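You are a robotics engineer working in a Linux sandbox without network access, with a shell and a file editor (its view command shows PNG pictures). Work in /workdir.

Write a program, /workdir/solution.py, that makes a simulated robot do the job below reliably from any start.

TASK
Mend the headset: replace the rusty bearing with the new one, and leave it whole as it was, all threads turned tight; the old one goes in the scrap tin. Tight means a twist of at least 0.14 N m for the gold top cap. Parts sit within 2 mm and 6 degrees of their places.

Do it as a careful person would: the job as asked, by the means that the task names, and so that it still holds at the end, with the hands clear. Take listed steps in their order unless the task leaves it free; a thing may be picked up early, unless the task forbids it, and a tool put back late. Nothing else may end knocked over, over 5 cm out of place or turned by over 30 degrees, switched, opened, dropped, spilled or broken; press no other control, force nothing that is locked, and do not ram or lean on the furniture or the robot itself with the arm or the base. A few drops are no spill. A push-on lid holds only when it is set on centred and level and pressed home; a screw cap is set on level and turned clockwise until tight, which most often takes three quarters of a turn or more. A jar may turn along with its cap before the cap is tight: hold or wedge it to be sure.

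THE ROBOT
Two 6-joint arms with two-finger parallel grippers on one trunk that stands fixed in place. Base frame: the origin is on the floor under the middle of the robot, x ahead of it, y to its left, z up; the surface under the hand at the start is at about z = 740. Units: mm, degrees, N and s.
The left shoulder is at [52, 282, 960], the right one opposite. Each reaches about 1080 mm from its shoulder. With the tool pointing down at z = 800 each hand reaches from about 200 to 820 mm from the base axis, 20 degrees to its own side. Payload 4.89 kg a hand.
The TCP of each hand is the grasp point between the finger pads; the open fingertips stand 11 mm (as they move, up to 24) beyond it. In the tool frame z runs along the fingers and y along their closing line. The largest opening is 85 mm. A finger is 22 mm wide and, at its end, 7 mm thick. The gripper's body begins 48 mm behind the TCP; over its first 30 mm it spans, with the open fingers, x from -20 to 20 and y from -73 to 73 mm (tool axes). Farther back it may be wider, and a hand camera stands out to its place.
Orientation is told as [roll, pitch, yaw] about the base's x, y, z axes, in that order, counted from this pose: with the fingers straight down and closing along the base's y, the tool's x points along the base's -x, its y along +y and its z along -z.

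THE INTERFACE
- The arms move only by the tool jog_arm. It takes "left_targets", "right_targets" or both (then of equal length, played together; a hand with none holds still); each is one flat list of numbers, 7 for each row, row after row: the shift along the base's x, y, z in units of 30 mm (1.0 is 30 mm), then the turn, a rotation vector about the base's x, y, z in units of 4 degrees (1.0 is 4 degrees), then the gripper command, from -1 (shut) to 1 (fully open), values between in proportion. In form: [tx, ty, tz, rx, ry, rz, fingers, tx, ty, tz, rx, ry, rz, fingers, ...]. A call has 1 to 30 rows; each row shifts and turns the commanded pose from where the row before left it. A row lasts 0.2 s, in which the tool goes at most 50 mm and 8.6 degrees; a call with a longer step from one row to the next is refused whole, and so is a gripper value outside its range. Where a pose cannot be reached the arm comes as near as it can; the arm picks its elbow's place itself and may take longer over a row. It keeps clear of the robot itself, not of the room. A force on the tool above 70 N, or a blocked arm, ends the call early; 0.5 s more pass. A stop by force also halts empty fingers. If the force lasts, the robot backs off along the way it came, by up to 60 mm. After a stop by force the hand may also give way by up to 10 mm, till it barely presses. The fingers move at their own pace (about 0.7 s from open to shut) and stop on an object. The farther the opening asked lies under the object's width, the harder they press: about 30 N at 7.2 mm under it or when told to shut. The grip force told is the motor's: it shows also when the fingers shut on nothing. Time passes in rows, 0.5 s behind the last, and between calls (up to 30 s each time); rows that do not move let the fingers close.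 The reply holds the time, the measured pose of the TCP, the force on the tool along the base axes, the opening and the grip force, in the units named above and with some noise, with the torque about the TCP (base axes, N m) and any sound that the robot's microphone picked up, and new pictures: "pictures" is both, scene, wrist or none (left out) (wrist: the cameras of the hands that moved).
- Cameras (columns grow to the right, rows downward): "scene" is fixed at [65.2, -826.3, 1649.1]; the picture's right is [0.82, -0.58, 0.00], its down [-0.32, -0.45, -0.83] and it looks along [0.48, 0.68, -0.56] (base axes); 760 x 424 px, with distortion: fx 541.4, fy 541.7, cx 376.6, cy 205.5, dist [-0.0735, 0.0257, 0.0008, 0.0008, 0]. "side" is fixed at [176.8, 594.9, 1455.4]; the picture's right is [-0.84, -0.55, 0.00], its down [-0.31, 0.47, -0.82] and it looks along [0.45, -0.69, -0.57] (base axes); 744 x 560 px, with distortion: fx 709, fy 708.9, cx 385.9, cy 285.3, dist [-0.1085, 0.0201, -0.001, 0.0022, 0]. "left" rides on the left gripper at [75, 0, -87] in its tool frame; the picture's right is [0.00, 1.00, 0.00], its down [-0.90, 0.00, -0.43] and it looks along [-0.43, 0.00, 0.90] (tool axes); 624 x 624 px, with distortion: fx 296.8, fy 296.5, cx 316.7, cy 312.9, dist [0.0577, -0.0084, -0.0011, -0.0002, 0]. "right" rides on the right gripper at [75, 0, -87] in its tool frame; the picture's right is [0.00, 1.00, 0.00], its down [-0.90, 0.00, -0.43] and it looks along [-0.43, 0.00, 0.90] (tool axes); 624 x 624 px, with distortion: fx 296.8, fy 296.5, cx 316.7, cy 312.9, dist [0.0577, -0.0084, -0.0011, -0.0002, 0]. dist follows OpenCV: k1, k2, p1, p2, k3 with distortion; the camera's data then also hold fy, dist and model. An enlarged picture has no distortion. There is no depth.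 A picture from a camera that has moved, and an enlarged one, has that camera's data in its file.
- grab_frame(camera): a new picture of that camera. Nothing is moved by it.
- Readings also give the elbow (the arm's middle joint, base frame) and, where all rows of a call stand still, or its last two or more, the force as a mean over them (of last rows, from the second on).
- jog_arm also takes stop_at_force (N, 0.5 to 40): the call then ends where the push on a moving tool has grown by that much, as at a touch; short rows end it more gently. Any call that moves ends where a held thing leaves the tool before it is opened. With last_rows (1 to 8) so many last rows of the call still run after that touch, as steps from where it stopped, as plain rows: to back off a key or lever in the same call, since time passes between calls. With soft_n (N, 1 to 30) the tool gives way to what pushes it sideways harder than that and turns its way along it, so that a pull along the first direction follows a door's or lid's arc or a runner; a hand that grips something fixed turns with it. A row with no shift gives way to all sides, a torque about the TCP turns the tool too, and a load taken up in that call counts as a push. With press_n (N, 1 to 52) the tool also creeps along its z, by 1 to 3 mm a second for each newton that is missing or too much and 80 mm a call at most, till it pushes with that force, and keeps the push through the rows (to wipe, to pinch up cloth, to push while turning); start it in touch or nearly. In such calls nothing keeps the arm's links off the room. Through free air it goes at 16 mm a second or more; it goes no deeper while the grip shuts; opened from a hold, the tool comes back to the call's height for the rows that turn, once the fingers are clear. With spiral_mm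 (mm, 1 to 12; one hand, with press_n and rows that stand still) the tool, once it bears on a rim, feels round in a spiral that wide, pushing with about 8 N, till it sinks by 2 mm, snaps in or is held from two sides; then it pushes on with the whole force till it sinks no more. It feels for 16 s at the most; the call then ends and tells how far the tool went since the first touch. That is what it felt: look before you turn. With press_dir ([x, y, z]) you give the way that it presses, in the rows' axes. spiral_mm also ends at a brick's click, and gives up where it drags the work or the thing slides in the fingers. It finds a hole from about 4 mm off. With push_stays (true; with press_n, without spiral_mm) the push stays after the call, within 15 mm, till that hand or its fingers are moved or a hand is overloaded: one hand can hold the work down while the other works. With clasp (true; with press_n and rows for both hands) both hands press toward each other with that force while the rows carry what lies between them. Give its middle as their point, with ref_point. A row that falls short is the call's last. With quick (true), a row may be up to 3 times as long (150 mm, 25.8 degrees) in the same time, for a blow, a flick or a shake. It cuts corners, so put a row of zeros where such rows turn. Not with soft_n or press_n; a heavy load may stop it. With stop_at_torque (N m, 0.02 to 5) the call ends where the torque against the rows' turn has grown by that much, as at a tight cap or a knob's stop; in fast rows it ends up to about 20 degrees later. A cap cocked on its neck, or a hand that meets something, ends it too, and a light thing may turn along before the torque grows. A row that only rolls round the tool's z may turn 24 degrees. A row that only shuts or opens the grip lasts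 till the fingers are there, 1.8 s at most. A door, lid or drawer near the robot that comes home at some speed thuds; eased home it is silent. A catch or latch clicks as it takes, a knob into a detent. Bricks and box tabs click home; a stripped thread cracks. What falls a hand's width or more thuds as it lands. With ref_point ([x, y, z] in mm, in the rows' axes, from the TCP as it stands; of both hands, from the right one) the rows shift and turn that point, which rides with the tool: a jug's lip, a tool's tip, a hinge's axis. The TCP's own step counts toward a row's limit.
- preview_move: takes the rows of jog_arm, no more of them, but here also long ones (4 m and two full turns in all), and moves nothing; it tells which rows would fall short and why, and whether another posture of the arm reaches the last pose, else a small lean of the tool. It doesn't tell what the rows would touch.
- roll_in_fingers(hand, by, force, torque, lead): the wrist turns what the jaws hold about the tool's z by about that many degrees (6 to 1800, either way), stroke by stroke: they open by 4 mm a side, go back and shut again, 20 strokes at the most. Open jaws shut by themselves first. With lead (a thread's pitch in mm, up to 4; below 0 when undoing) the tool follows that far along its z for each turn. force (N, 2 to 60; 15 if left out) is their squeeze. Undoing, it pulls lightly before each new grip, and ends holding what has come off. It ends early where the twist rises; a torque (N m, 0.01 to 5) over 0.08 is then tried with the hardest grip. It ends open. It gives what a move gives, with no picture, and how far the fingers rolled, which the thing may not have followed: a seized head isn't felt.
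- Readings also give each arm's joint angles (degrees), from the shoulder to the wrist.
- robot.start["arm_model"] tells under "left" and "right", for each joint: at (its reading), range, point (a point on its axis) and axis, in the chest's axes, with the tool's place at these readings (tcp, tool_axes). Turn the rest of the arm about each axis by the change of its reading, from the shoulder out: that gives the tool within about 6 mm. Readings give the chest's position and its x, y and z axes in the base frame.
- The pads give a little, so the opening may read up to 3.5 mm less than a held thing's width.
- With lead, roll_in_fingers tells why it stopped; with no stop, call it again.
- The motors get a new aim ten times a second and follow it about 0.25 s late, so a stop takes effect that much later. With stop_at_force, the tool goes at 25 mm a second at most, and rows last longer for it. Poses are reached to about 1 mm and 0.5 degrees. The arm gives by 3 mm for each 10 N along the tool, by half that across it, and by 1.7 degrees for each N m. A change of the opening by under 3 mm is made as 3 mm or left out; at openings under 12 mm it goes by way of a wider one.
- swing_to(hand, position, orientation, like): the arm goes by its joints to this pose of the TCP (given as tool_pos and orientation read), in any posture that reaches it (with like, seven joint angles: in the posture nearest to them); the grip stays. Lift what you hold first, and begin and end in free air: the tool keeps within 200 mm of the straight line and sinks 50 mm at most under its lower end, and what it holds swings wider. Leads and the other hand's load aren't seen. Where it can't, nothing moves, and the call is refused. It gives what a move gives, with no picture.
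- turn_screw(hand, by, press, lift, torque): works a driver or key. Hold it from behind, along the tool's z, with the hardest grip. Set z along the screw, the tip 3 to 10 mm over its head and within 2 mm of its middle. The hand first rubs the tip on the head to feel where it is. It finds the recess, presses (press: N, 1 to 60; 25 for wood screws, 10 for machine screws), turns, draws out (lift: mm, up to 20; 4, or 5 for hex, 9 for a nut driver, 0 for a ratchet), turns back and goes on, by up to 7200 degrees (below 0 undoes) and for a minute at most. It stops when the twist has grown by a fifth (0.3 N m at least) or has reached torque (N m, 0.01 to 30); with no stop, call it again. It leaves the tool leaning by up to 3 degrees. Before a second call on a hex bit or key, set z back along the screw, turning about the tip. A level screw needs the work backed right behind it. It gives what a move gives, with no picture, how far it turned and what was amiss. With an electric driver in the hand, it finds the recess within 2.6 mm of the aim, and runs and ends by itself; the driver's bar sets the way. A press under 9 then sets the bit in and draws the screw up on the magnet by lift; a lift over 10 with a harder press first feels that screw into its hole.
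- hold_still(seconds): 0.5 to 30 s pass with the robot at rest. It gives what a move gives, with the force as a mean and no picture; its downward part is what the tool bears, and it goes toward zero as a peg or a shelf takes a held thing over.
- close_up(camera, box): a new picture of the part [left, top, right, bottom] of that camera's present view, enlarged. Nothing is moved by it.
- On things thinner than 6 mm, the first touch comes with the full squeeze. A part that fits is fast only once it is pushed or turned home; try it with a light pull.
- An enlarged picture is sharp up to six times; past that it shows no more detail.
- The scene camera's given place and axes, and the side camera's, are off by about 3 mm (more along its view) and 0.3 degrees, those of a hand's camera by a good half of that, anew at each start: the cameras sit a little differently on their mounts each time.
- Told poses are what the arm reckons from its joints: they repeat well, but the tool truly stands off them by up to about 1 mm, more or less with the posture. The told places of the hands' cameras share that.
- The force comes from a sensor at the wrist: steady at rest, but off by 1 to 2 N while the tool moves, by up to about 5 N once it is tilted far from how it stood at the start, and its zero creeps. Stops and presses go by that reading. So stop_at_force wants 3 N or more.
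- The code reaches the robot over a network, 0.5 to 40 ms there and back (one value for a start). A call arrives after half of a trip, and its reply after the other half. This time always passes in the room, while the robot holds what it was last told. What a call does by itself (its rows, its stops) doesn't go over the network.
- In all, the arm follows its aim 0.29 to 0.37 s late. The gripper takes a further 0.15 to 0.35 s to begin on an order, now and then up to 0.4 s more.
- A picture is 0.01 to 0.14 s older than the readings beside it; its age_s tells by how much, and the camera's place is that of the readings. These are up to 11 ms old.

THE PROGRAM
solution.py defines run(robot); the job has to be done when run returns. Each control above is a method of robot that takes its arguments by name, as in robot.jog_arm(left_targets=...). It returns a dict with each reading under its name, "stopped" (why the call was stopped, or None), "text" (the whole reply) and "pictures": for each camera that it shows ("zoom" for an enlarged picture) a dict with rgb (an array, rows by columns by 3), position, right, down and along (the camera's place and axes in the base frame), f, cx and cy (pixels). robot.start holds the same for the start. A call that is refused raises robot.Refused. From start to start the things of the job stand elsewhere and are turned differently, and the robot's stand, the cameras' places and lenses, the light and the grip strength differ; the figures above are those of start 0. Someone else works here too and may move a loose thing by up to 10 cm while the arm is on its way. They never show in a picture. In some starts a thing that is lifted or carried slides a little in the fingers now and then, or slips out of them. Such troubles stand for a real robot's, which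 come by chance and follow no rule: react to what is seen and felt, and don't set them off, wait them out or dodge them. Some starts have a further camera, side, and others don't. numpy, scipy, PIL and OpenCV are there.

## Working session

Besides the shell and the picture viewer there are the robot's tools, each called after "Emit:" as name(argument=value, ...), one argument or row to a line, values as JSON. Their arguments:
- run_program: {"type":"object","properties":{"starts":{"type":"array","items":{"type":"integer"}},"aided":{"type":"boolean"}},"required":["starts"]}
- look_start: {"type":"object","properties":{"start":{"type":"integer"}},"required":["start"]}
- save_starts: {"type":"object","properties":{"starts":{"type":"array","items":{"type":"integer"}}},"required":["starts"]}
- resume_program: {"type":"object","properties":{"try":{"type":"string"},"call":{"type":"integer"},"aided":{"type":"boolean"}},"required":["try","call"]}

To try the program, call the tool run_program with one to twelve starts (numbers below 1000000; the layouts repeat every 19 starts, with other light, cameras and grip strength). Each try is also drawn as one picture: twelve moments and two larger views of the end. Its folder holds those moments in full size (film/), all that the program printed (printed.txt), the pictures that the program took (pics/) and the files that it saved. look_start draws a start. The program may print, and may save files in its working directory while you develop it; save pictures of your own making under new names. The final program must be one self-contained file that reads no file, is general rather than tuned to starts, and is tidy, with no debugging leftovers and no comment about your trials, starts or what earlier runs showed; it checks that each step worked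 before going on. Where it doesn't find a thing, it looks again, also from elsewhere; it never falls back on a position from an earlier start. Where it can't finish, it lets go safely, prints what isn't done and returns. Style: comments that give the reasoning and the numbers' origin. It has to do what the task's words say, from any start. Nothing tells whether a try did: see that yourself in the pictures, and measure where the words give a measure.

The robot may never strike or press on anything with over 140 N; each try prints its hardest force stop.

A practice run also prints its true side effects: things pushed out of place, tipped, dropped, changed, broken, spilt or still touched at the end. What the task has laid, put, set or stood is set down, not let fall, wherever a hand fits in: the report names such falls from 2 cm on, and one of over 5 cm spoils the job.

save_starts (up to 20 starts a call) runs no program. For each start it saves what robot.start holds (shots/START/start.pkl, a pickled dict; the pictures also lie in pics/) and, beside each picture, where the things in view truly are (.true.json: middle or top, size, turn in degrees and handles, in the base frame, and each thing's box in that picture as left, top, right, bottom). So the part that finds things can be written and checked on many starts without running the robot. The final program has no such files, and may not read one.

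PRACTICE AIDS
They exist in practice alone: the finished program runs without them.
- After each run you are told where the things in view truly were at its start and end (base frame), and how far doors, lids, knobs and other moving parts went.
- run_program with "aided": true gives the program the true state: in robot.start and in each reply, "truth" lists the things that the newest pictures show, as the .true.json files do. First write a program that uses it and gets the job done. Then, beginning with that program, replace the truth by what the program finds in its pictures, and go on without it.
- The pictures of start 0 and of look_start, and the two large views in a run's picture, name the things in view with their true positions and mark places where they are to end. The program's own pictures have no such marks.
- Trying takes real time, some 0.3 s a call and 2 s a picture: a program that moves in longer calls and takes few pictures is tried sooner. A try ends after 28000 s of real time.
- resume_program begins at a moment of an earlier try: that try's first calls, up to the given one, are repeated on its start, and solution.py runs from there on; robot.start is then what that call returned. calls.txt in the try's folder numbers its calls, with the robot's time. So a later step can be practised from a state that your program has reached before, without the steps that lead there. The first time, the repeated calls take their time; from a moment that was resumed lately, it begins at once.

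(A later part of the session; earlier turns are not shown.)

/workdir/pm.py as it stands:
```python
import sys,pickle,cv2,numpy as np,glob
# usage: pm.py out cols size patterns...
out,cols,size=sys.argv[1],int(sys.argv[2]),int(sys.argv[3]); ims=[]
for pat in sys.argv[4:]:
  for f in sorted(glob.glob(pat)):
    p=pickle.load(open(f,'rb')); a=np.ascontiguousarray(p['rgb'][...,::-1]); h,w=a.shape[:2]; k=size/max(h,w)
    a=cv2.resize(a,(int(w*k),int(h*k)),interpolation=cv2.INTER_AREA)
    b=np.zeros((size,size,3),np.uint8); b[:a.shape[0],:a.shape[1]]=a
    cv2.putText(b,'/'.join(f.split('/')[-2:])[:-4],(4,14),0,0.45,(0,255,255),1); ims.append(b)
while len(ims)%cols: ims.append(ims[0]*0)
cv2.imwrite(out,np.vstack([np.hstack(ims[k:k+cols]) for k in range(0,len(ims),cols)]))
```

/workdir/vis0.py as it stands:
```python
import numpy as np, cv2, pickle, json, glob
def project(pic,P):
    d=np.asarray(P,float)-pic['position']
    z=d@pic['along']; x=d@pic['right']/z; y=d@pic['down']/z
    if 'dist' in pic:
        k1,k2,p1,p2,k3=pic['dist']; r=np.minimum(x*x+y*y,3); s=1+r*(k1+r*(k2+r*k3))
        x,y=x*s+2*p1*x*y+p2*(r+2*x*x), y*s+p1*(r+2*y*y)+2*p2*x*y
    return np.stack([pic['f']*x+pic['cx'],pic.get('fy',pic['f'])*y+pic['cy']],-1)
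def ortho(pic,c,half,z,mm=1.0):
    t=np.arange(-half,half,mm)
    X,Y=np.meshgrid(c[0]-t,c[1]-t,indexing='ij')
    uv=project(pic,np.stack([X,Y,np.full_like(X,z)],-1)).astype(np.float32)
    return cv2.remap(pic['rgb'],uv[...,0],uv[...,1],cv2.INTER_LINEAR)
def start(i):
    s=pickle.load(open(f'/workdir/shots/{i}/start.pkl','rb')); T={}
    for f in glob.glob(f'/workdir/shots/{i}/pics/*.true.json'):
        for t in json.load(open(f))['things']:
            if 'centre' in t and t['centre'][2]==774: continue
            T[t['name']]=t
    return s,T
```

```bash
cd /workdir; for s in 13 10; do echo == $s; sed -E "s/ e \[[^]]*\]//; s/ o \[[^]]*\]//; s/ +/ /g" runs/010_start$s/log.txt | cut -c1-130; done
```

```text
== 13
 11.4 undo [605.6 24.5 950.4] F [0.3 0.1 0.1] Tz -0.24 w 34.6 j6 161.4 
 12.3 undo [605.6 24.5 950.4] F [ 0.4 -0.1 0.7] Tz -0.23 w 34.6 j6 157.3 
 13.2 undo [605.6 24.5 950.4] F [-0.1 -0.6 1.2] Tz -0.18 w 34.6 j6 153.2 
 14.0 undo [605.6 24.5 950.4] F [0.5 0. 0.5] Tz -0.14 w 34.6 j6 149.3 
 14.9 undo [605.6 24.5 950.4] F [-0.5 -0.4 0.8] Tz -0.11 w 34.6 j6 145.0 
 15.8 undo [605.6 24.5 950.5] F [-0.4 0.1 1.3] Tz -0.07 w 34.6 j6 140.9 
 16.6 undo [605.6 24.5 950.5] F [ 0.2 -0.3 1.3] Tz -0.03 w 34.6 j6 137.1 
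 17.5 undo [605.6 24.5 950.5] F [ 0.6 -0.2 0.4] Tz -0.01 w 34.6 j6 132.9 
 20.8 turned [605.5 24.3 951.3] F [-0.3 -0.3 0.4] Tz -0.02 w 34.6 j6 -165.0 
 31.5 turned [605.5 24.5 952.6] F [ 2.4 -2.5 0.7] Tz -0.03 w 34.6 j6 -164.8 
 undone cap ([605.0, 25.0, 926.0], -151.0, 0)
 undone stem ([573.0, 25.0, 903.0], -89.0, 1)
 35.0 redo [605.4 24.5 951.8] F [ 1.8 -3.7 2.6] Tz 0.03 w 34.6 j6 164.9 
 re1 cap ([605.0, 25.0, 925.0], -120.0, 0)
 re1 stem ([573.0, 25.0, 903.0], -89.0, 1)
 45.0 200 [605.6 24.1 950.6] F [ 2.6 -2.5 3. ] Tz 0.04 w 33.8 j6 35.1 
 re200 cap ([605.0, 25.0, 925.0], 39.0, 0)
 re200 stem ([573.0, 25.0, 903.0], -91.0, 1)
 51.3 205 [605.3 24.6 950.6] F [ 2.2 -3.3 0.2] Tz 0.04 w 34.6 j6 -160.1 
 52.2 210 [605.3 24.6 950.6] F [ 1.6 -2.7 0.8] Tz 0.05 w 34.6 j6 -155.1 
 53.0 215 [605.3 24.7 950.5] F [ 1.4 -3.4 0.5] Tz 0.05 w 34.6 j6 -150.2 
 53.9 220 [605.3 24.7 950.5] F [ 1.5 -2.7 -0.4] Tz 0.03 w 34.6 j6 -144.9 
 t cap ([605.0, 25.0, 925.0], 19.0, 0)
 t stem ([573.0, 25.0, 903.0], -91.0, 1)
 54.8 225 [605.3 24.7 950.5] F [ 1.7 -3.9 0.4] Tz 0.04 w 34.6 j6 -140.1 
 55.7 230 [605.3 24.7 950.5] F [ 1.9 -3.3 0.7] Tz 0.04 w 34.6 j6 -135.1 
 56.5 235 [605.3 24.7 950.5] F [ 2. -2.9 0.7] Tz 0.04 w 34.6 j6 -130.0 
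 57.6 240 [605.3 24.7 950.5] F [ 1.4 -3.7 0. ] Tz 0.0 w 34.6 j6 -125.0 
 t cap ([605.0, 25.0, 925.0], -1.0, 0)
 t stem ([573.0, 25.0, 903.0], -91.0, 1)
 58.6 245 [605.3 24.7 950.5] F [ 1.2 -2.7 0.7] Tz 0.04 w 34.6 j6 -120.0 
 59.5 250 [605.3 24.7 950.4] F [ 1.6 -3. 2.7] Tz 0.04 w 34.6 j6 -115.0 
 60.3 255 [605.3 24.8 950.4] F [ 2.3 -2.9 1. ] Tz 0.02 w 34.6 j6 -110.2 
 61.3 260 [605.3 24.8 950.4] F [ 2.2 -3.2 1. ] Tz 0.04 w 34.6 j6 -105.1 
 t cap ([605.0, 25.0, 924.0], -21.0, 0)
 t stem ([573.0, 25.0, 903.0], -91.0, 1)
 62.2 265 [605.3 24.8 950.4] F [ 2.4 -3. 0.5] Tz 0.04 w 34.6 j6 -100.0 
 63.1 270 [605.4 24.8 950.4] F [ 2.4 -3. 0.7] Tz 0.03 w 34.6 j6 -95.2 
 63.9 275 [605.4 24.8 950.4] F [ 1.9 -3. 0.6] Tz 0.03 w 34.6 j6 -90.0 
 64.8 280 [605.4 24.8 950.4] F [ 2.9 -2.2 0.2] Tz 0.04 w 34.6 j6 -85.0 
 t cap ([605.0, 25.0, 924.0], -41.0, 0)
 t stem ([573.0, 25.0, 903.0], -91.0, 0)
 65.7 285 [605.4 24.9 950.4] F [ 2.4 -3.7 0.4] Tz 0.03 w 34.6 j6 -80.1 
 66.6 290 [605.4 24.8 950.3] F [ 3.5 -2.6 0.9] Tz 0.03 w 34.6 j6 -75.3 
 67.4 295 [605.4 24.8 950.3] F [ 1.4 -3.8 0.6] Tz 0.04 w 34.6 j6 -70.0 
 68.3 300 [605.4 24.8 950.3] F [ 3.2 -2.6 0.4] Tz 0.05 w 34.6 j6 -65.1 
 t cap ([605.0, 25.0, 924.0], -61.0, 0)
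 t stem ([573.0, 25.0, 903.0], -91.0, 0)
 69.2 305 [605.5 24.8 950.3] F [ 1.6 -3.3 1. ] Tz 0.09 w 34.6 j6 -60.3 
 70.1 310 [605.5 24.8 950.3] F [ 2.8 -3.2 0.5] Tz 0.09 w 34.6 j6 -55.1 
 70.9 315 [605.6 24.7 950.3] F [ 1.4 -3.5 0.8] Tz 0.16 w 34.6 j6 -50.6 
 71.8 320 [605.6 24.7 950.3] F [ 1.6 -4.1 0.8] Tz 0.23 w 34.6 j6 -45.8 
 t cap ([605.0, 25.0, 924.0], -80.0, 0)
 t stem ([573.0, 25.0, 903.0], -91.0, 0)
 72.7 325 [605.6 24.8 950.2] F [ 1.7 -3.6 0.6] Tz 0.27 w 34.6 j6 -40.8 
 73.6 330 [605.6 24.7 950.2] F [ 2. -3. 0.7] Tz 0.41 w 34.6 j6 -35.9 
 74.4 335 [605.9 25.5 950.2] F [4. 0.4 0.8] Tz 0.43 w 35.0 j6 -30.9 
 75.3 340 [605.8 24.8 950.3] F [ 3.1 -0.2 0.2] Tz 0.37 w 35.0 j6 -25.9 
 t cap ([605.0, 25.0, 924.0], -90.0, 0)
 t stem ([573.0, 25.0, 903.0], -91.0, 0)
 76.2 345 [605.5 24.6 950.3] F [ 4.3 -1.2 1.1] Tz 0.24 w 34.6 j6 -20.6 
 77.1 350 [605.7 24.7 950.3] F [ 5.3 -1. 0.4] Tz 0.43 w 33.8 j6 -15.9 
 77.9 355 [605.6 24.6 950.3] F [ 3.3 -2.3 0.3] Tz 0.47 w 34.6 j6 -10.6 
 78.8 360 [605.9 24.7 950.3] F [ 5.2 -1.2 1. ] Tz 0.37 w 35.0 j6 -5.8 
 t cap ([605.0, 25.0, 924.0], -90.0, 0)
 t stem ([573.0, 25.0, 903.0], -91.0, 0)
 79.7 365 [605.3 24.5 950.1] F [ 2. -3.3 1. ] Tz 0.31 w 35.0 j6 -0.7 
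 80.6 370 [605.5 24.5 950.1] F [ 3.3 -3.1 1.2] Tz 0.35 w 34.6 j6 4.3 
 81.4 375 [605.5 24.5 950. ] F [ 2.2 -2.9 0.9] Tz 0.54 w 34.6 j6 9.0 
 82.3 380 [605.3 24.6 950. ] F [ 1.2 -3.2 1.5] Tz 0.44 w 35.0 j6 14.3 
 t cap ([605.0, 25.0, 924.0], -90.0, 0)
 t stem ([573.0, 25.0, 903.0], -91.0, 0)
 83.2 385 [605.1 24.5 950. ] F [ 2. -3.5 1.1] Tz 0.35 w 35.0 j6 19.3 
 84.1 390 [604.8 24.5 950. ] F [-0.4 -0.6 1.4] Tz 0.26 w 34.6 j6 24.6 
 85.0 395 [604.9 24.5 950. ] F [ 0.8 -0.7 0.3] Tz 0.45 w 33.8 j6 29.2 
 85.8 400 [604.8 24.6 950. ] F [ 0. -0.1 1.1] Tz 0.5 w 34.6 j6 34.1 
 t cap ([605.0, 25.0, 924.0], -90.0, 0)
 t stem ([573.0, 25.0, 903.0], -91.0, 0)
 end cap ([605.0, 25.0, 924.0], -90.0, 0)
 end stem ([573.0, 26.0, 903.0], -91.0, 0)
 end sleeve ([605.0, 25.0, 875.0], -90.0, 0)
== 10
 10.5 undo [555.4 74.8 950. ] F [-0.3 -3.8 0.8] Tz -0.24 w 34.3 j6 161.4 
 11.3 undo [555.4 74.8 950.1] F [ 0. -3.4 1. ] Tz -0.22 w 34.3 j6 157.5 
 12.2 undo [555.4 74.8 950.1] F [ 0.1 -3.2 0.6] Tz -0.19 w 34.3 j6 153.3 
 13.1 undo [555.4 74.7 950.1] F [-0.5 -3.7 0.1] Tz -0.16 w 34.3 j6 149.4 
 14.0 undo [555.4 74.8 950.1] F [-0.1 -3.8 0.5] Tz -0.1 w 34.3 j6 145.1 
 14.8 undo [555.4 74.7 950.1] F [ 0. -3.3 0.4] Tz -0.07 w 34.3 j6 141.1 
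 15.7 undo [555.4 74.7 950.1] F [ 2.3 -2.6 0.8] Tz -0.03 w 34.3 j6 137.2 
 16.5 undo [555.4 74.5 950.2] F [ 0.2 -3.2 0.3] Tz -0.03 w 34.3 j6 133.1 
 19.8 turned [555.3 74.9 951. ] F [ 0.4 -1.2 0.1] Tz -0.03 w 34.3 j6 -165.0 
 30.6 turned [555.5 74.9 952.3] F [3.8 0. 0.3] Tz -0.02 w 34.7 j6 -164.7 
 undone cap ([555.0, 75.0, 926.0], -150.0, 0)
 undone stem ([523.0, 75.0, 903.0], -89.0, 1)
 34.1 redo [555.6 74.6 951.4] F [ 4. -0.2 0.2] Tz 0.03 w 34.7 j6 164.8 
 re1 cap ([555.0, 75.0, 925.0], -120.0, 0)
 re1 stem ([523.0, 75.0, 903.0], -89.0, 1)
 44.4 200 [555.6 74.6 950.7] F [-0.5 -0.1 2.5] Tz 0.04 w 34.3 j6 35.2 
 re200 cap ([555.0, 75.0, 925.0], 40.0, 0)
 re200 stem ([523.0, 75.0, 903.0], -91.0, 1)
 54.3 stop [555.6 74.9 949.5] F [-0.3 -0.7 0.3] Tz -0.16 w 34.3 j6 -50.4 stopped in row 21 (right hand): the torque grew by the am
 55.3 still [555.6 74.9 949.5] F [ 0.1 -0.2 0.4] Tz -0.12 w 34.3 j6 -50.5 
 stop cap ([555.0, 75.0, 924.0], -75.0, 0)
 stop stem ([523.0, 75.0, 903.0], -90.0, 0)
 56.2 205 [555.6 74.9 949.5] F [ 0. -0.3 0.1] Tz 0.21 w 34.3 j6 -46.0 
 57.0 210 [555.6 74.9 949.5] F [-0.3 -0.6 0.7] Tz 0.27 w 34.3 j6 -41.1 
 57.9 215 [555.6 74.9 949.5] F [-0.1 -0.3 0.2] Tz 0.26 w 34.3 j6 -36.2 
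 58.7 220 [555.6 75. 949.5] F [ 0.2 -0.3 -0.1] Tz 0.5 w 34.3 j6 -31.5 
 t cap ([555.0, 75.0, 924.0], -90.0, 0)
 t stem ([523.0, 75.0, 903.0], -91.0, 0)
 59.6 225 [555.6 75. 949.5] F [ 0.4 -0.3 -0.1] Tz 0.47 w 34.7 j6 -26.5 
 60.6 230 [555.6 75.1 949.5] F [-0.1 0. -0.3] Tz 0.41 w 34.7 j6 -21.4 
 61.4 235 [555.7 75.1 949.5] F [ 0.2 -0.4 0.2] Tz 0.33 w 34.3 j6 -16.2 
 62.2 240 [555.7 75.1 949.5] F [0. 0. 0.4] Tz 0.42 w 33.9 j6 -11.2 
 t cap ([555.0, 75.0, 924.0], -90.0, 0)
 t stem ([523.0, 75.0, 903.0], -91.0, 0)
 63.1 245 [555.8 75.1 949.5] F [ 0.5 -0.1 0.6] Tz 0.61 w 34.3 j6 -6.7 
 64.0 250 [555.8 75.1 949.5] F [ 0.6 -0.2 0.2] Tz 0.44 w 34.7 j6 -1.2 
 64.8 255 [555.8 75.1 949.5] F [ 0. -0.5 0.5] Tz 0.38 w 34.7 j6 3.8 
 65.7 260 [555.8 75.1 949.5] F [ 0.2 -0.4 0. ] Tz 0.33 w 34.3 j6 9.0 
 t cap ([555.0, 75.0, 924.0], -90.0, 0)
 t stem ([523.0, 75.0, 903.0], -91.0, 0)
 66.5 265 [555.9 75.1 949.5] F [ 0.3 -0.5 0.4] Tz 0.52 w 34.3 j6 13.4 
 67.4 270 [555.9 75. 949.5] F [0.5 0.1 0. ] Tz 0.5 w 34.7 j6 18.5 
 68.2 275 [555.9 75. 949.5] F [ 0.4 -0.5 -0.2] Tz 0.38 w 34.7 j6 23.6 
 69.1 280 [555.9 75. 949.5] F [ 0.4 -0.1 -0.3] Tz 0.32 w 34.3 j6 28.7 
 t cap ([555.0, 75.0, 924.0], -90.0, 0)
 t stem ([523.0, 75.0, 903.0], -91.0, 0)
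 70.0 285 [555.8 75. 949.5] F [0.2 0. 0.5] Tz 0.42 w 33.9 j6 33.7 
 70.8 290 [555.8 75. 949.5] F [ 0.2 -0.6 0.1] Tz 0.61 w 34.3 j6 38.4 
 71.7 295 [555.7 74.9 949.6] F [-0.1 -0.1 0.5] Tz 0.45 w 34.7 j6 43.8 
 72.5 300 [555.7 74.9 949.6] F [-0.2 0. 0.4] Tz 0.36 w 34.7 j6 48.7 
 t cap ([555.0, 75.0, 924.0], -90.0, 0)
 t stem ([523.0, 75.0, 903.0], -91.0, 0)
 73.4 305 [555.6 75. 949.6] F [ 0.3 -0.1 0.1] Tz 0.34 w 34.3 j6 53.9 
 74.3 310 [555.5 75. 949.6] F [0. 0. 0.3] Tz 0.53 w 34.3 j6 58.4 
 75.1 315 [555.5 75.1 949.6] F [-0.1 0.3 0.4] Tz 0.47 w 34.7 j6 63.5 
 76.0 320 [555.5 75.1 949.6] F [-0.1 -0.1 -0.1] Tz 0.4 w 34.7 j6 68.6 
 t cap ([555.0, 75.0, 924.0], -90.0, 0)
 t stem ([523.0, 75.0, 903.0], -91.0, 0)
 76.8 325 [555.4 75.1 949.6] F [-0.3 0.1 0.1] Tz 0.32 w 34.3 j6 73.8 
 77.7 330 [555.4 75.2 949.6] F [ 0.3 -0.2 -0.3] Tz 0.43 w 33.9 j6 78.8 
 78.5 335 [555.3 75.3 949.6] F [-0.2 0.4 0.1] Tz 0.61 w 34.3 j6 83.3 
 79.4 340 [555.2 75.4 949.5] F [0. 0.3 0.1] Tz 0.44 w 34.7 j6 88.8 
 t cap ([555.0, 75.0, 924.0], -90.0, 0)
 t stem ([523.0, 75.0, 903.0], -91.0, 0)
 80.2 345 [555.5 75. 949.5] F [ 0.2 -0.7 0.2] Tz 0.35 w 34.7 j6 93.7 
 81.1 350 [555.4 75.2 949.5] F [0.2 0.3 0.2] Tz 0.32 w 34.3 j6 98.7 
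 81.9 355 [555.4 75.4 949.6] F [0.5 0.2 0. ] Tz 0.51 w 34.3 j6 103.5 
 82.8 360 [555.4 75.5 949.6] F [ 0.1 0. -0.1] Tz 0.48 w 34.7 j6 108.6 
 t cap ([555.0, 75.0, 924.0], -90.0, 0)
 t stem ([523.0, 75.0, 903.0], -91.0, 0)
 83.7 365 [555.6 74.6 949.7] F [ 0.5 -1.6 -0.1] Tz 0.39 w 34.7 j6 113.5 
 84.5 370 [555.5 74.7 949.7] F [0.2 0.6 0. ] Tz 0.31 w 34.3 j6 118.7 
 85.4 375 [555.5 74.8 949.7] F [ 0.1 -0.2 0.3] Tz 0.41 w 33.9 j6 123.4 
 86.2 380 [555.5 74.9 949.7] F [ 0.3 0.6 -0.1] Tz 0.58 w 34.3 j6 128.2 
 t cap ([555.0, 75.0, 924.0], -90.0, 0)
 t stem ([523.0, 75.0, 903.0], -91.0, 0)
 87.1 385 [555.6 74.9 949.7] F [0.4 0. 0.4] Tz 0.43 w 34.7 j6 133.3 
 88.1 390 [555.6 74.9 949.7] F [-0.2 0. -0.1] Tz 0.36 w 34.7 j6 138.6 
 88.9 395 [555.6 75. 949.7] F [0.3 0.1 0.1] Tz 0.31 w 34.3 j6 143.6 
 89.8 400 [555.7 75. 949.7] F [0.4 0.3 0.5] Tz 0.52 w 34.3 j6 148.4 
 t cap ([555.0, 75.0, 924.0], -90.0, 0)
 t stem ([523.0, 75.0, 903.0], -91.0, 0)
 end cap ([555.0, 75.0, 924.0], -90.0, 0)
 end stem ([523.0, 75.0, 903.0], -91.0, 0)
 end sleeve ([555.0, 75.0, 875.0], -90.0, 0)
```

```bash
cd /workdir; for s in 2 5; do echo == $s; sed -E "s/ e \[[^]]*\]//; s/ o \[[^]]*\]//; s/ Tz.* j6 [-0-9.]+//; s/ +/ /g" runs/010_start$s/log.txt | grep -v -E "undo|turned" | awk '{ if ($2 ~ /^\[/) {printf "%s %s|", $4,$6" "$7" "$8" "$9} else print "\n"$0}' | cut -c1-400 | grep -v '^$'; done
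```

```text
== 2
 cap cap ([543.0, -155.0, 750.0], -68.0, 0)
 above stem ([623.0, -25.0, 903.0], -89.0, 1)
 83.8 shut stem [655.3 -25. 911.7] F [1.1 0.8 0.7] 
 85.1 lifted [655.2 -25.2 954.1] F [ 0.7 0.3 -1.8] 
stem (0, 0)
949.5] [ 0.5 0.2 -1.2]|948. F [ 0.4 0.|945.6] [ 1. -0.1 -0.7]|944.1] [ 0.6 0.3 -0.6]|941.2] [ 0.6 0.2 -0.2]|
 in stem ([623.0, -26.0, 933.0], -89.0, 1)
stem (1, 0)
949.6] [ 0.5 0.1 -0.9]|947.4] [ 0.2 -0.2 -0.3]|944.9] [ 0.3 0.4 -0.5]|943.5] [ 0.2 0.2 -0.1]|940.9] [ 0. 0.3 -0.6]|
 in stem ([623.0, -25.0, 932.0], -89.0, 1)
stem (-2, 0)
949.5] [ 0.4 -0.1 -0.6]|948.2] [ 0.3 -0.2 0.4]|947. F [2.1 0.3 2.6]|943.8] [1.6 1.1 1.2] |942.7] [0.8 0.4 2.9] |
 in stem ([619.0, -25.0, 926.0], -89.0, 15)
stem (3, 0)
952.4] [-1.8 1.4 6.4] |952. F [-1.4 0.7 8.9]|949.3] [ 1.9 -0.1 7.4]|947.8] [2.6 1.3 8. ]|947.8] [ 1.8 -0.5 11.8]|
 in stem ([627.0, -25.0, 940.0], -89.0, 0)
 119.7 spiral [655. -24.7 910.6] F [0.6 0.7 1.1] stopped in row 3 (right hand): it sank and bears again, or is held from two sides; the commanded pose is now t
['the right tool went since the first touch: [-3.2, 0.2, -37.2]']
 spiral stem ([623.0, -25.0, 903.0], -89.0, 0)
 above sleeve ([655.0, -25.0, 876.0], -90.0, 0)
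 133.7 shut sleeve [654.8 -25. 893.2] F [0.5 2. 0.7] 
 135.2 lifted [655. -25.1 951.7] F [ 0.7 0.5 -0.2] 
sleeve (0, 0)
945.2] [0.4 0.1 0.1] |943.5] [ 0.7 -0.4 0.3]|941.4] [0.7 0. 0.5] |939.6] [0.5 0.3 0.6] |937.7] [0.4 0.1 0.7] |
 in sleeve ([655.0, -25.0, 920.0], -90.0, 0)
sleeve (1, 0)
945.6] [0.5 0.3 0.3] |944.3] [-0.8 0.2 2.4] |941.8] [-0.9 0.9 0.3] |940.1] [-2. -0.8 1.7] |938.4] [-2.5 1.2 1.8] |
 in sleeve ([656.0, -25.0, 921.0], -90.0, 0)
sleeve (-2, 0)
945.7] [0.7 0.4 0.3] |944.2] [1.2 0.8 1.9] |943.8] [ 3.3 -0.7 3.9]|940.6] [4.4 1. 1.5] |938.7] [4.9 0.8 2. ]|
 in sleeve ([654.0, -25.0, 921.0], -90.0, 0)
sleeve (3, 0)
945.8] [0. 0.2 0.5] |945.2] [-0.4 -0.2 3.3] |945.2] [-0.8 -0.4 6.7] |945. F [-1.2 -0.9 10.2]|944. F [-0.5 -1.1 12.6]|
 in sleeve ([659.0, -25.0, 927.0], -90.0, 4)
 172.7 spiral [654.1 -24.9 892.6] F [0.1 0.6 1.3] stopped in row 3 (right hand): it sank and bears again, or is held from two sides; the commanded pose is now t
['the right tool went since the first touch: [-4.2, -0.2, -51.3]']
 spiral sleeve ([655.0, -25.0, 876.0], -90.0, 0)
 above cover ([655.0, -25.0, 863.0], -90.0, 0)
 187.4 shut cover [655.6 -24.8 878.7] F [0.1 0.4 0.9] 
 189.1 lifted [654.9 -25.1 947.1] F [ 0.3 0.5 -0.6] 
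cover (0, 0)
942.3] [0.8 0. 0.3] |940.3] [0.1 0.3 0.4] |938.7] [0.1 0.5 0.4] |936.3] [0. 0.6 0.5] |934.2] [0.9 0.5 0.3] |
 in cover ([655.0, -25.0, 918.0], -90.0, 0)
cover (1, 0)
942.7] [0.6 0.3 0.5] |940.7] [0. 0.1 1. ]|938.6] [-0.7 0.1 0.5] |936.5] [0.5 0. 0.5] |934.4] [0.3 0.3 1. ]|
 in cover ([656.0, -25.0, 918.0], -90.0, 0)
cover (-2, 0)
942.5] [1. 0.3 0.1] |941.2] [2. 0.3 2.2] |941. F [4.5 0.3 3.7]|939.7] [4. 0.2 5. ]|935.5] [4.9 0.6 2.1] |
 in cover ([654.0, -25.0, 920.0], -90.0, 5)
cover (3, 0)
942.8] [0.4 0.3 0.8] |942.8] [-0.3 -0.2 4.3] |941.6] [1.1 0.3 6.2] |939.5] [-0.4 0.2 6.9] |934.7] [-4.2 -0.1 3. ]|
 in cover ([656.0, -25.0, 920.0], -89.0, 11)
 222.6 spiral [656.2 -24.5 933.3] F [0. 0.2 1.7] stopped in row 3 (right hand): it sank and bears again, or is held from two sides; the commanded pose is now t
['the right tool went since the first touch: [-1.4, 0.1, -4.5]']
 spiral cover ([656.0, -25.0, 919.0], -90.0, 14)
== 5
 cap cap ([586.0, -105.0, 750.0], -72.0, 0)
 above stem ([673.0, 25.0, 903.0], -89.0, 1)
 78.6 shut stem [704.8 24.6 911.5] F [0.2 0. 0.4] 
 79.8 lifted [705.2 24.7 953.8] F [-0.1 0.2 -0.9] 
stem (0, 1)
949.8] [-0.1 -0.4 -0.8] |947.9] [ 0.1 0.4 -0.6]|945.3] [-0.1 -1.9 -0.4] |944.5] [-0.7 -3. 0.9] |942.4] [-0.6 -3.6 0.2] |
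 in stem ([673.0, 25.0, 934.0], -89.0, 1)
stem (0, -1.5)
949.1] [ 0.3 0.4 -0.9]|947.8] [ 0.1 0.4 -0.5]|945.5] [-0.4 2.3 -0.4] |944.4] [0.2 3.6 0.3] |942.2] [0.2 3.5 0.5] |
 in stem ([673.0, 24.0, 934.0], -89.0, 1)
stem (0, 2)
949.2] [-0.2 -0.2 -0.9] |948.4] [-0.3 -0.1 0.7] |948.4] [-1.1 -0.2 6.2] |948.4] [-1. -0.6 8.1] |948.2] [-1.3 -0.6 11.6] |
 in stem ([673.0, 27.0, 940.0], -89.0, 1)
stem (0, -3)
948.8] [-0.1 0. -0.9] |948.6] [-0.6 -0.1 1.8] |948.5] [-0.9 -0.4 6.5] |948.5] [-0.9 -1.2 10.1] |947.9] [-1.2 -1.9 12.7] |
 in stem ([673.0, 21.0, 940.0], -89.0, 1)
 113.6 spiral [705.2 25.1 910.7] F [0.3 0.1 1.6] stopped in row 3 (right hand): it sank and bears again, or is held from two sides; the commanded pose is now t
['the right tool went since the first touch: [0.3, 3.0, -37.1]']
 spiral stem ([673.0, 25.0, 903.0], -89.0, 0)
 above sleeve ([705.0, 25.0, 876.0], -90.0, 0)
 127.0 shut sleeve [705.3 25.2 892.5] F [ 0. -0.3 0.4] 
 128.4 lifted [704.5 25. 950.7] F [-0.2 0.2 -0.2] 
sleeve (0, 1)
946. F [-0.3 -0.2 0.4]|944. F [-0.4 0.2 0.6]|943. F [ 0.8 -1.4|939.9] [ 0. -2.8 1.7]|938.5] [-0.1 -3.5 1.6] |
 in sleeve ([705.0, 26.0, 922.0], -90.0, 0)
sleeve (0, -1.5)
945.7] [0.2 0. 0.5] |944.3] [0.2 0.3 1.2] |943.1] [0.7 1.7 3.4] |939.9] [1.2 3.4 1.4] |937.8] [1.4 3.3 2. ]|
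 in sleeve ([705.0, 24.0, 921.0], -90.0, 0)
sleeve (0, 2)
945.7] [0.1 0.1 0.4] |944. F [ 0. -0.2|943.8] [-1. -2.9 4.2] |942.9] [-1.7 -4.3 7.4] |938.1] [ 0.3 -3.7 1.4]|
 in sleeve ([705.0, 26.0, 921.0], -90.0, 0)
sleeve (0, -3)
945.5] [0.2 0.4 0. ]|944.4] [-0.3 0. 2. ]|944.3] [-1. -0.6 6.3] |944.3] [-1.7 -1.3 10.1] |944.1] [-2.6 -1.5 13.5] |
 in sleeve ([704.0, 22.0, 928.0], -90.0, 1)
 162.9 spiral [705.4 25.1 892.2] F [-0.1 0.2 1. ] stopped in row 3 (right hand): it sank and bears again, or is held from two sides; the commanded pose is now t
['the right tool went since the first touch: [0.0, 2.9, -52.0]']
 spiral sleeve ([705.0, 25.0, 876.0], -90.0, 0)
 above cover ([705.0, 25.0, 863.0], -90.0, 0)
 177.7 shut cover [705. 24.8 878.2] F [ 0.1 -0.1 0. ] 
 179.4 lifted [704.8 24.8 947.7] F [ 0. 0.4 -0.1] 
cover (0, 1)
942.1] [ 0.1 -0.2 0.4]|940.3] [-0.2 -0.6 0.7] |940.1] [-1.4 -2.8 4.1] |936.2] [-1.9 -3.7 1.6] |934.9] [-1.3 -2.7 1.4] |
 in cover ([705.0, 25.0, 919.0], -90.0, 0)
cover (0, -1.5)
942.7] [-0.1 -0.1 0.1] |941. F [0.2 1. 1.4]|940.1] [-0.1 1.8 3. ]|936.8] [0.9 3.9 0.7] |934.8] [1.1 3.5 1.1] |
 in cover ([705.0, 25.0, 920.0], -90.0, 0)
cover (0, 2)
942.1] [0. 0.1 0.2] |941.7] [-0.4 0. 3.9] |941.7] [-0.8 -0.3 6.3] |941.1] [-1. -0.2 9.5] |939.7] [-1.2 -0.2 10.6] |
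 in cover ([705.0, 27.0, 925.0], -90.0, 3)
cover (0, -3)
943.1] [0.5 0.4 0.3] |941.4] [ 0. -0.2 1.3]|941.3] [-0.4 -0.4 4.3] |941.2] [-0.9 -1.1 7.9] |939.8] [-0.9 -1.7 9. ]|
 in cover ([706.0, 22.0, 926.0], -89.0, 1)
 212.7 spiral [704.8 25.3 876.6] F [ 0.2 -0.2 1. ] stopped in row 3 (right hand): it sank and bears again, or is held from two sides; the commanded pose is now t
['the right tool went since the first touch: [0.3, 2.5, -63.0]']
 spiral cover ([705.0, 25.0, 863.0], -89.0, 1)
```

```bash
cd /workdir; python3 pm.py v/a.png 3 624 runs/009_start3/02_cap0.pkl runs/009_start16/28_new_fitted.pkl runs/009_start16/37_stem_above.pkl runs/009_start16/29_cover_above.pkl runs/009_start16/25_new_above.pkl runs/009_start1/41_cap_above.pkl; ls runs/005_start0 runs/006_start0 runs/002_start0 | head -100 | tr '\n' ' '; python3 - <<'E'
import pickle
p=pickle.load(open('/workdir/runs/009_start16/37_stem_above.pkl','rb'))
print({k:v for k,v in p.items() if k not in('rgb',)}, p['rgb'].shape)
E
```

```text
runs/002_start0: calls.txt card.pkl card.png cardz.pkl cardz.png film film.png pics printed.txt scenez.pkl scenez.png sidecard.pkl sidecard.png sidepegs.pkl sidepegs.png sidez.pkl sidez.png solution.py top.pkl top.png top2.pkl top2.png topz.pkl topz.png  runs/005_start0: calls.txt captable.pkl captable.png film film.png held.pkl held.png pics printed.txt s1.pkl s1.png s2.pkl s2.png s3.pkl s3.png s4.pkl s4.png solution.py  runs/006_start0: a1.pkl a1.png a2.pkl a2.png a3.pkl a3.png calls.txt cover_above.pkl cover_above.png cover_at.pkl cover_at.png cover_held.pkl cover_held.png cover_put.pkl cover_put.png film film.png new_above.pkl new_above.png new_at.pkl new_at.png new_held.pkl new_held.png new_over.pkl new_over.png pics printed.txt rusty_above.pkl rusty_above.png rusty_at.pkl rusty_at.png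 rusty_held.pkl rusty_held.png rusty_put.pkl rusty_put.png sleeve_above.pkl sleeve_above.png sleeve_at.pkl sleeve_at.png sleeve_held.pkl sleeve_held.png sleeve_put.pkl sleeve_put.png solution.py stem_above.pkl stem_above.png stem_at.pkl stem_at.png stem_held.pkl stem_held.png stem_put.pkl stem_put.png {'position': array([592.2, 182. , 891.5]), 'right': array([-0.1707,  0.9854,  0.0037]), 'down': array([0.8934, 0.1531, 0.4224]), 'along': array([ 0.4156,  0.0754, -0.9064]), 'f': 602.0, 'cx': 320.9, 'cy': 313.1, 'age_s': 0.023, 'tool': (array([665.7, 194.8, 804. ]), array([0.2, 0.4, 9.8]), array(51.5)), 'truth': [{'name': 'crown race', 'centre': [805.0, 25.0, 771.0], 'size': [40.0, 40.0, 6.0], 'yaw': -90.0, 'tilt': 0, 'foot_top_z': [768.0, 774.0]}, {'name': 'new bearing', 'centre': [805.0, 25.0, 774.0], 'size': [41.0, 41.0, 8.0], 'yaw': -90.0, 'tilt': 0, 'foot_top_z': [770.0, 778.0]}, {'name': 'green head tube', 'centre': [805.0, 25.0, 815.0], 'size': [47.0, 47.0, 80.0], 'yaw': -90.0, 'tilt': 0, 'foot_top_z': [775.0, 855.0]}, {'name': 'new bearing', 'centre': [805.0, 25.0, 858.0], 'size': [41.0, 41.0, 8.0], 'yaw': -90.0, 'tilt': 4, 'foot_top_z': [852.0, 864.0]}, {'name': 'black bearing cover', 'centre': [805.0, 25.0, 865.0], 'size': [46.0, 46.0, 12.0], 'yaw': -99.0, 'tilt': 4, 'foot_top_z': [858.0, 873.0]}, {'name': 'red steerer sleeve', 'centre': [805.0, 25.0, 879.0], 'size': [34.0, 34.0, 15.0], 'yaw': -89.0, 'tilt': 2, 'foot_top_z': [871.0, 887.0]}, {'name': 'short black stem', 'centre': [634.0, 189.0, 760.0], 'size': [40.0, 116.0, 40.0], 'yaw': -80.0, 'tilt': 0, 'foot_top_z': [740.0, 780.0]}, {'name': 'gold top cap', 'centre': [665.0, -229.0, 750.0], 'size': [34.0, 34.0, 20.0], 'yaw': -25.0, 'tilt': 0, 'foot_top_z': [740.0, 760.0]}, {'name': 'rusty bearing', 'centre': [665.0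, 13.0, 748.0], 'size': [41.0, 41.0, 8.0], 'yaw': -90.0, 'tilt': 0, 'foot_top_z': [744.0, 752.0]}, {'name': 'scrap tin', 'top': [665.0, 13.0, 744.0], 'size': [100.0, 76.0], 'yaw': 120.0}, {'name': 'black cog spacer', 'centre': [775.0, 310.0, 761.0], 'size': [41.0, 42.0, 3.0], 'yaw': -90.0, 'tilt': 0, 'foot_top_z': [760.0, 763.0]}, {'name': 'scrap tin', 'centre': [665.0, 13.0, 754.0], 'size': [110.0, 85.0, 28.0], 'yaw': 120.0, 'tilt': 0, 'foot_top_z': [740.0, 768.0]}, {'name': 'black cog spacer', 'centre': [845.0, 310.0, 761.0], 'size': [41.0, 42.0, 3.0], 'yaw': -90.0, 'tilt': 0, 'foot_top_z': [760.0, 763.0]}, {'name': 'black cog spacer', 'centre': [775.0, 380.0, 761.0], 'size': [41.0, 42.0, 3.0], 'yaw': -90.0, 'tilt': 0, 'foot_top_z': [760.0, 763.0]}, {'name': 'gold base shim', 'centre': [845.0, 380.0, 761.0], 'size': [41.0, 42.0, 2.0], 'yaw': -90.0, 'tilt': 0, 'foot_top_z': [760.0, 762.0]}, {'name': 'black cog spacer', 'centre': [915.0, 310.0, 761.0], 'size': [41.0, 42.0, 3.0], 'yaw': -90.0, 'tilt': 0, 'foot_top_z': [760.0, 763.0]}]} (624, 624, 3)
```

View /workdir/v/a.png

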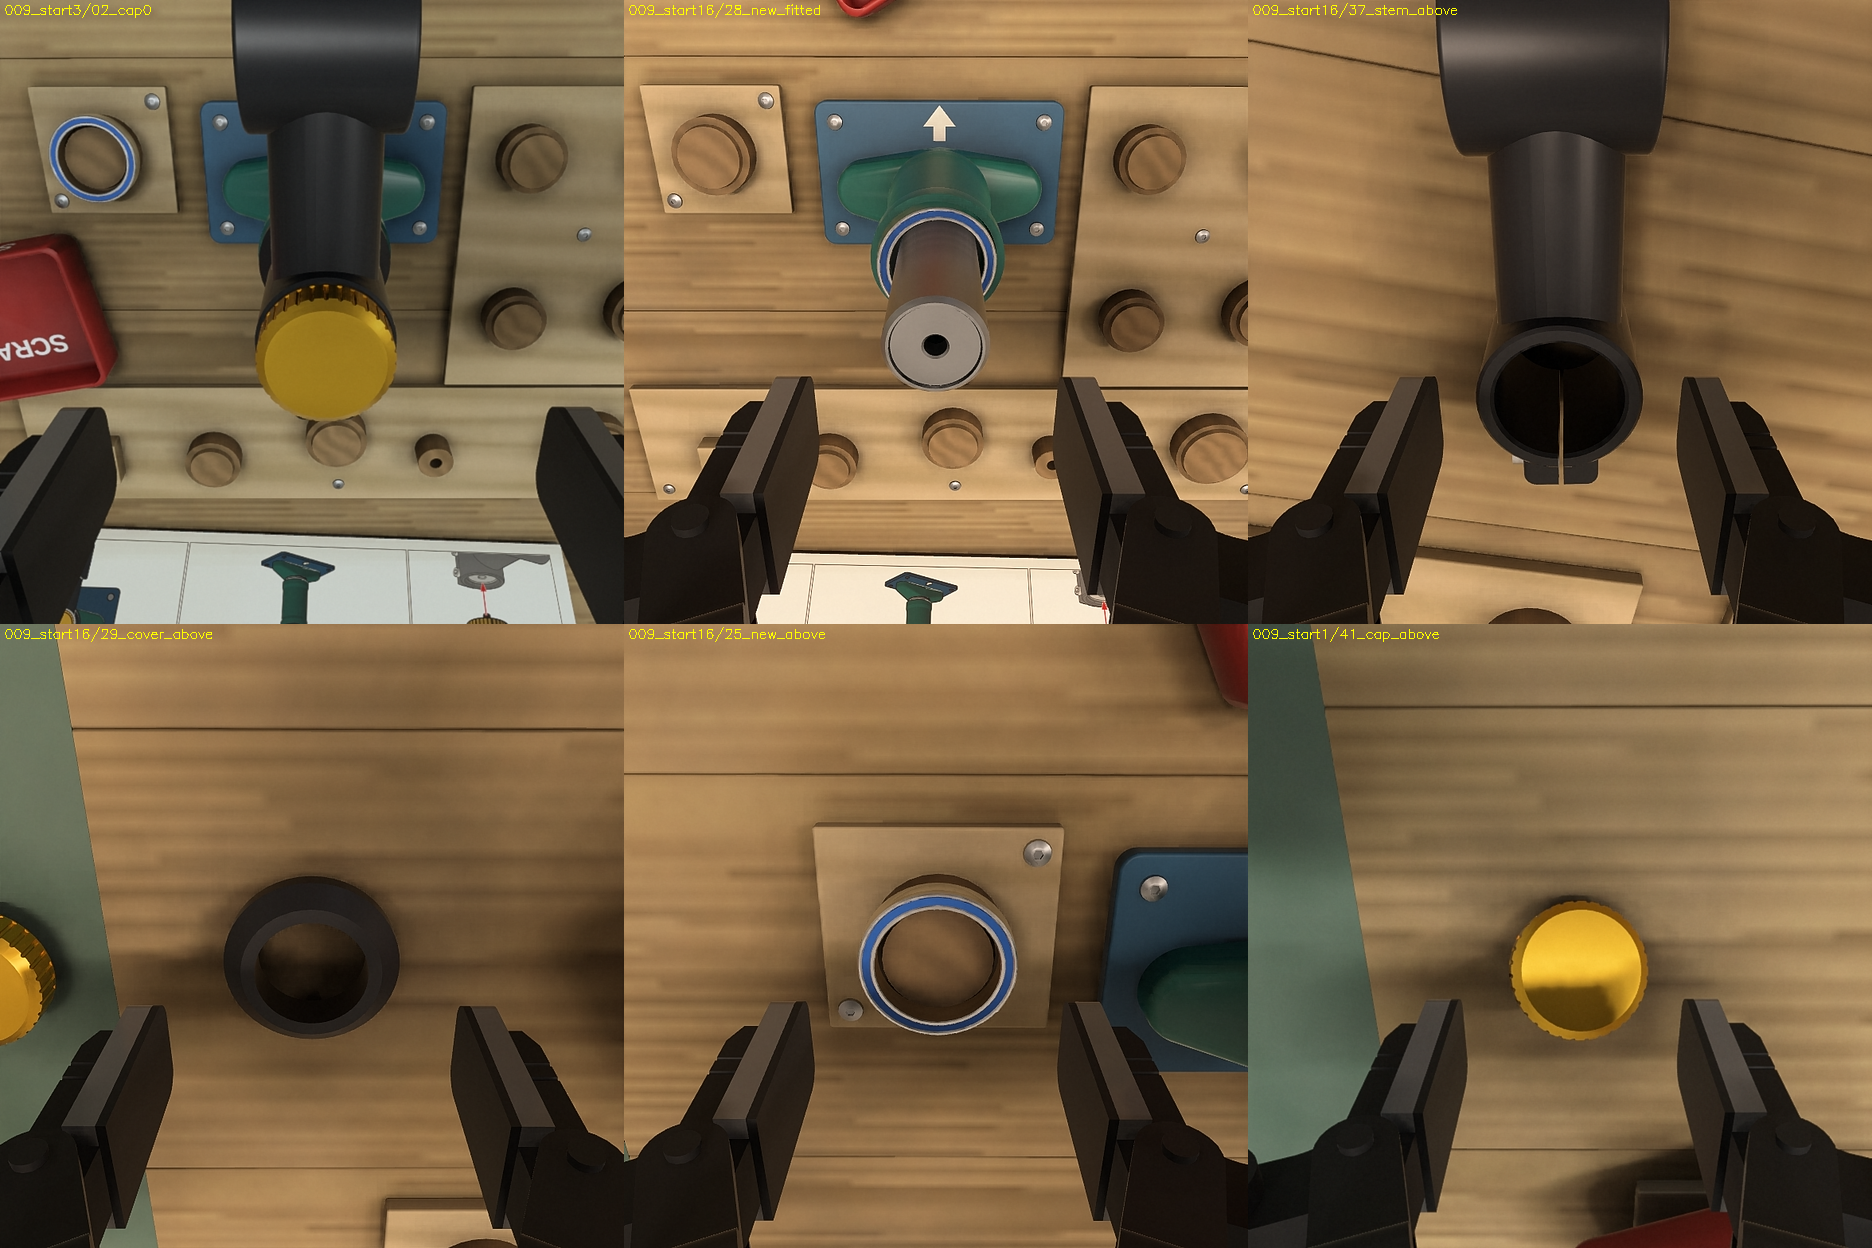

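```bash
cd /workdir; cat > col0.py <<'E'
import pickle,glob,cv2,numpy as np
from vis0 import project
np.set_printoptions(suppress=True,precision=2,linewidth=200)
def feats(rgb,s=1.0):
    a=np.log(cv2.GaussianBlur(rgb.astype(np.float32),(0,0),s)+6)
    return np.dstack([a[...,0]-a[...,1],a[...,2]-a[...,1],a[...,1]])
regs={ # file pattern, box in zoom picture relative to projected truth
}
def L(s,n): return pickle.load(open(sorted(glob.glob(f'runs/009_start{s}/*_{n}.pkl'))[0],'rb'))
S=[0,1,3,4,6,9,12,16]
H={0:(605,25),1:(905,-175),3:(605,225),4:(855,75),6:(555,-225),9:(705,25),12:(555,75),16:(805,25)}
def samp(p,P):
    f=feats(p['rgb']); uv=project(p,np.array(P,float)).round().astype(int); uv=np.clip(uv,0,623); return f[uv[:,1],uv[:,0]]
def disc(c,r): 
    g=np.random.default_rng(0).uniform(-1,1,(400,2)); g=g[(g**2).sum(1)<1]; return np.c_[g*r+c[:2],np.full(len(g),c[2])]
out={}
for s in S:
    p=L(s,'survey'); h=np.array([*H[s],0.]); 
    w=np.median(samp(p,disc(h+[-220,120,740],70)),0); print(s,'wood',w, np.exp(w[2]))
    for n,P in dict(wood=disc(h+[-220,120,740],70),mat=disc(h+[-120,-300,740],40),cap=disc(h+[0,0,934],11),stem=disc(h+[-45,0,918],9),plate=disc(h+[-25,-45,746],5),board=disc(h+[40,140,748],12),jersey=disc(h+[130,-400,780],25),card=disc(h+[290,50,850],40)).items():
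        out.setdefault(n,[]).append(np.percentile(samp(p,P)-w,[10,50,90],axis=0))
    t=[t for t in p['truth'] if t['name']=='scrap tin' and 'top' in t][0]
    out.setdefault('tin',[]).append(np.percentile(samp(p,disc(np.array(t['top']),25))-w,[10,50,90],axis=0))
    for n,f,box in (('sleeve','sleeve_carried',(0.5,0.55,0.04)),('cover','cover_carried',(0.5,0.54,0.03)),('capheld','cap_carried',(0.5,0.66,0.08)),('shadow','cover_put',(0.32,0.52,0.025))):
        try: q=L(s,f)
        except IndexError: continue
        F=feats(q['rgb']); x,y,r=[int(624*v) for v in box]; y+=int(q['cy']-313); x+=int(q['cx']-312)
        out.setdefault(n,[]).append(np.percentile(F[y-r:y+r,x-r:x+r].reshape(-1,3)-w,[10,50,90],axis=0))
for n,v in out.items():
    v=np.array(v); print(n); 
    for c in range(3): print('   ','uvl'[c],'med',v[:,1,c],'lo',v[:,0,c].min().round(2),'hi',v[:,2,c].max().round(2))
E
python3 col0.py
```

```text
0 wood [ 0.2  -0.38  5.09] 161.6218
1 wood [ 0.17 -0.33  5.15] 172.66634
3 wood [ 0.13 -0.31  4.85] 128.23851
4 wood [ 0.25 -0.4   4.94] 139.60088
6 wood [ 0.16 -0.34  5.12] 167.83151
9 wood [ 0.21 -0.39  4.95] 140.96533
12 wood [ 0.2  -0.35  4.93] 137.94493
16 wood [ 0.24 -0.39  4.94] 140.04366
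wood
    u med [0. 0. 0. 0. 0. 0. 0. 0.] lo -0.01 hi 0.01
    v med [0. 0. 0. 0. 0. 0. 0. 0.] lo -0.02 hi 0.02
    l med [0. 0. 0. 0. 0. 0. 0. 0.] lo -0.08 hi 0.07
mat
    u med [-0.32 -0.32 -0.34 -0.33 -0.33 -0.33 -0.34 -0.33] lo -0.35 hi -0.3
    v med [0.17 0.17 0.18 0.18 0.17 0.18 0.18 0.18] lo 0.16 hi 0.19
    l med [-0.11 -0.3  -0.1  -0.04 -0.33 -0.11 -0.1  -0.08] lo -0.36 hi -0.02
cap
    u med [0.1 0.1 0.1 0.1 0.1 0.1 0.1 0.1] lo 0.09 hi 0.11
    v med [-0.95 -0.95 -0.96 -0.96 -0.95 -0.97 -0.96 -0.96] lo -1.0 hi -0.82
    l med [-0.   -0.01  0.05  0.08  0.01  0.04  0.03  0.07] lo -0.02 hi 0.09
stem
    u med [-0.13 -0.13 -0.15 -0.13 -0.14 -0.14 -0.14 -0.14] lo -0.16 hi -0.11
    v med [0.29 0.29 0.3  0.3  0.3  0.29 0.29 0.3 ] lo 0.27 hi 0.31
    l med [-1.1  -1.07 -1.06 -1.03 -1.04 -1.06 -1.12 -0.99] lo -1.23 hi -0.91
plate
    u med [-0.55 -0.52 -0.58 -0.55 -0.55 -0.56 -0.55 -0.55] lo -0.59 hi -0.51
    v med [0.53 0.53 0.55 0.53 0.52 0.52 0.54 0.54] lo 0.51 hi 0.55
    l med [-0.61 -0.74 -0.59 -0.56 -0.82 -0.62 -0.64 -0.59] lo -0.87 hi -0.55
board
    u med [-0.02 -0.02 -0.04 -0.04 -0.03 -0.03 -0.03 -0.03] lo -0.04 hi -0.01
    v med [0.03 0.04 0.04 0.05 0.04 0.04 0.04 0.04] lo 0.01 hi 0.06
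    l med [0.   0.06 0.15 0.17 0.08 0.06 0.05 0.13] lo -0.04 hi 0.22
jersey
    u med [0.61 0.62 0.64 0.61 0.62 0.64 0.65 0.64] lo 0.55 hi 0.74
    v med [0.15 0.14 0.15 0.15 0.14 0.14 0.15 0.14] lo 0.11 hi 0.18
    l med [-0.53 -0.55 -0.54 -0.46 -0.57 -0.53 -0.6  -0.5 ] lo -0.93 hi -0.42
card
    u med [-0.04 -0.16 -0.16 -0.18 -0.16 -0.16 -0.17 -0.16] lo -0.24 hi 0.14
    v med [0.21 0.26 0.27 0.27 0.23 0.26 0.25 0.27] lo 0.14 hi 0.31
    l med [-1.77  0.22  0.52  0.24  0.02  0.41  0.48  0.34] lo -1.98 hi 0.54
tin
    u med [0.78 0.8  0.8  0.79 0.79 0.81 0.82 0.58] lo 0.06 hi 0.85
    v med [0.22 0.22 0.23 0.23 0.23 0.23 0.23 0.25] lo 0.2 hi 0.29
    l med [-0.86 -0.94 -0.89 -0.81 -0.85 -0.83 -0.9  -0.62] lo -1.09 hi 0.14
sleeve
    u med [1.31 1.34 1.34 1.36 1.33 1.33 0.51 1.31] lo 0.01 hi 1.47
    v med [-0.21 -0.17 -0.18 -0.18 -0.18 -0.16 -0.06 -0.23] lo -0.27 hi -0.01
    l med [-1.82 -2.15 -1.81 -1.94 -2.09 -1.95 -1.26 -1.76] lo -2.27 hi -0.23
cover
    u med [-0.11 -0.12 -0.13 -0.12 -0.12 -0.11 -0.   -0.13] lo -0.15 hi 0.02
    v med [0.31 0.31 0.3  0.3  0.31 0.3  0.1  0.32] lo 0.0 hi 0.35
    l med [-1.48 -1.58 -1.45 -1.4  -1.69 -1.56 -1.44 -1.4 ] lo -1.91 hi -1.19
capheld
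    u med [0.17 0.17 0.16 0.17 0.16 0.15 0.15 0.12] lo 0.08 hi 0.2
    v med [-1.04 -1.02 -1.02 -1.05 -1.   -1.02 -1.01 -0.99] lo -1.13 hi -0.88
    l med [-1.13 -1.26 -1.06 -1.05 -1.22 -0.88 -0.63 -0.21] lo -1.55 hi 0.17
shadow
    u med [0.05 0.04 0.03 0.04 0.04 0.04 0.02 0.03] lo 0.0 hi 0.06
    v med [-0.05 -0.04 -0.04 -0.05 -0.04 -0.05 -0.03 -0.03] lo -0.08 hi -0.01
    l med [-0.85 -0.88 -0.56 -0.58 -1.03 -0.84 -0.41 -0.57] lo -1.37 hi -0.15
```

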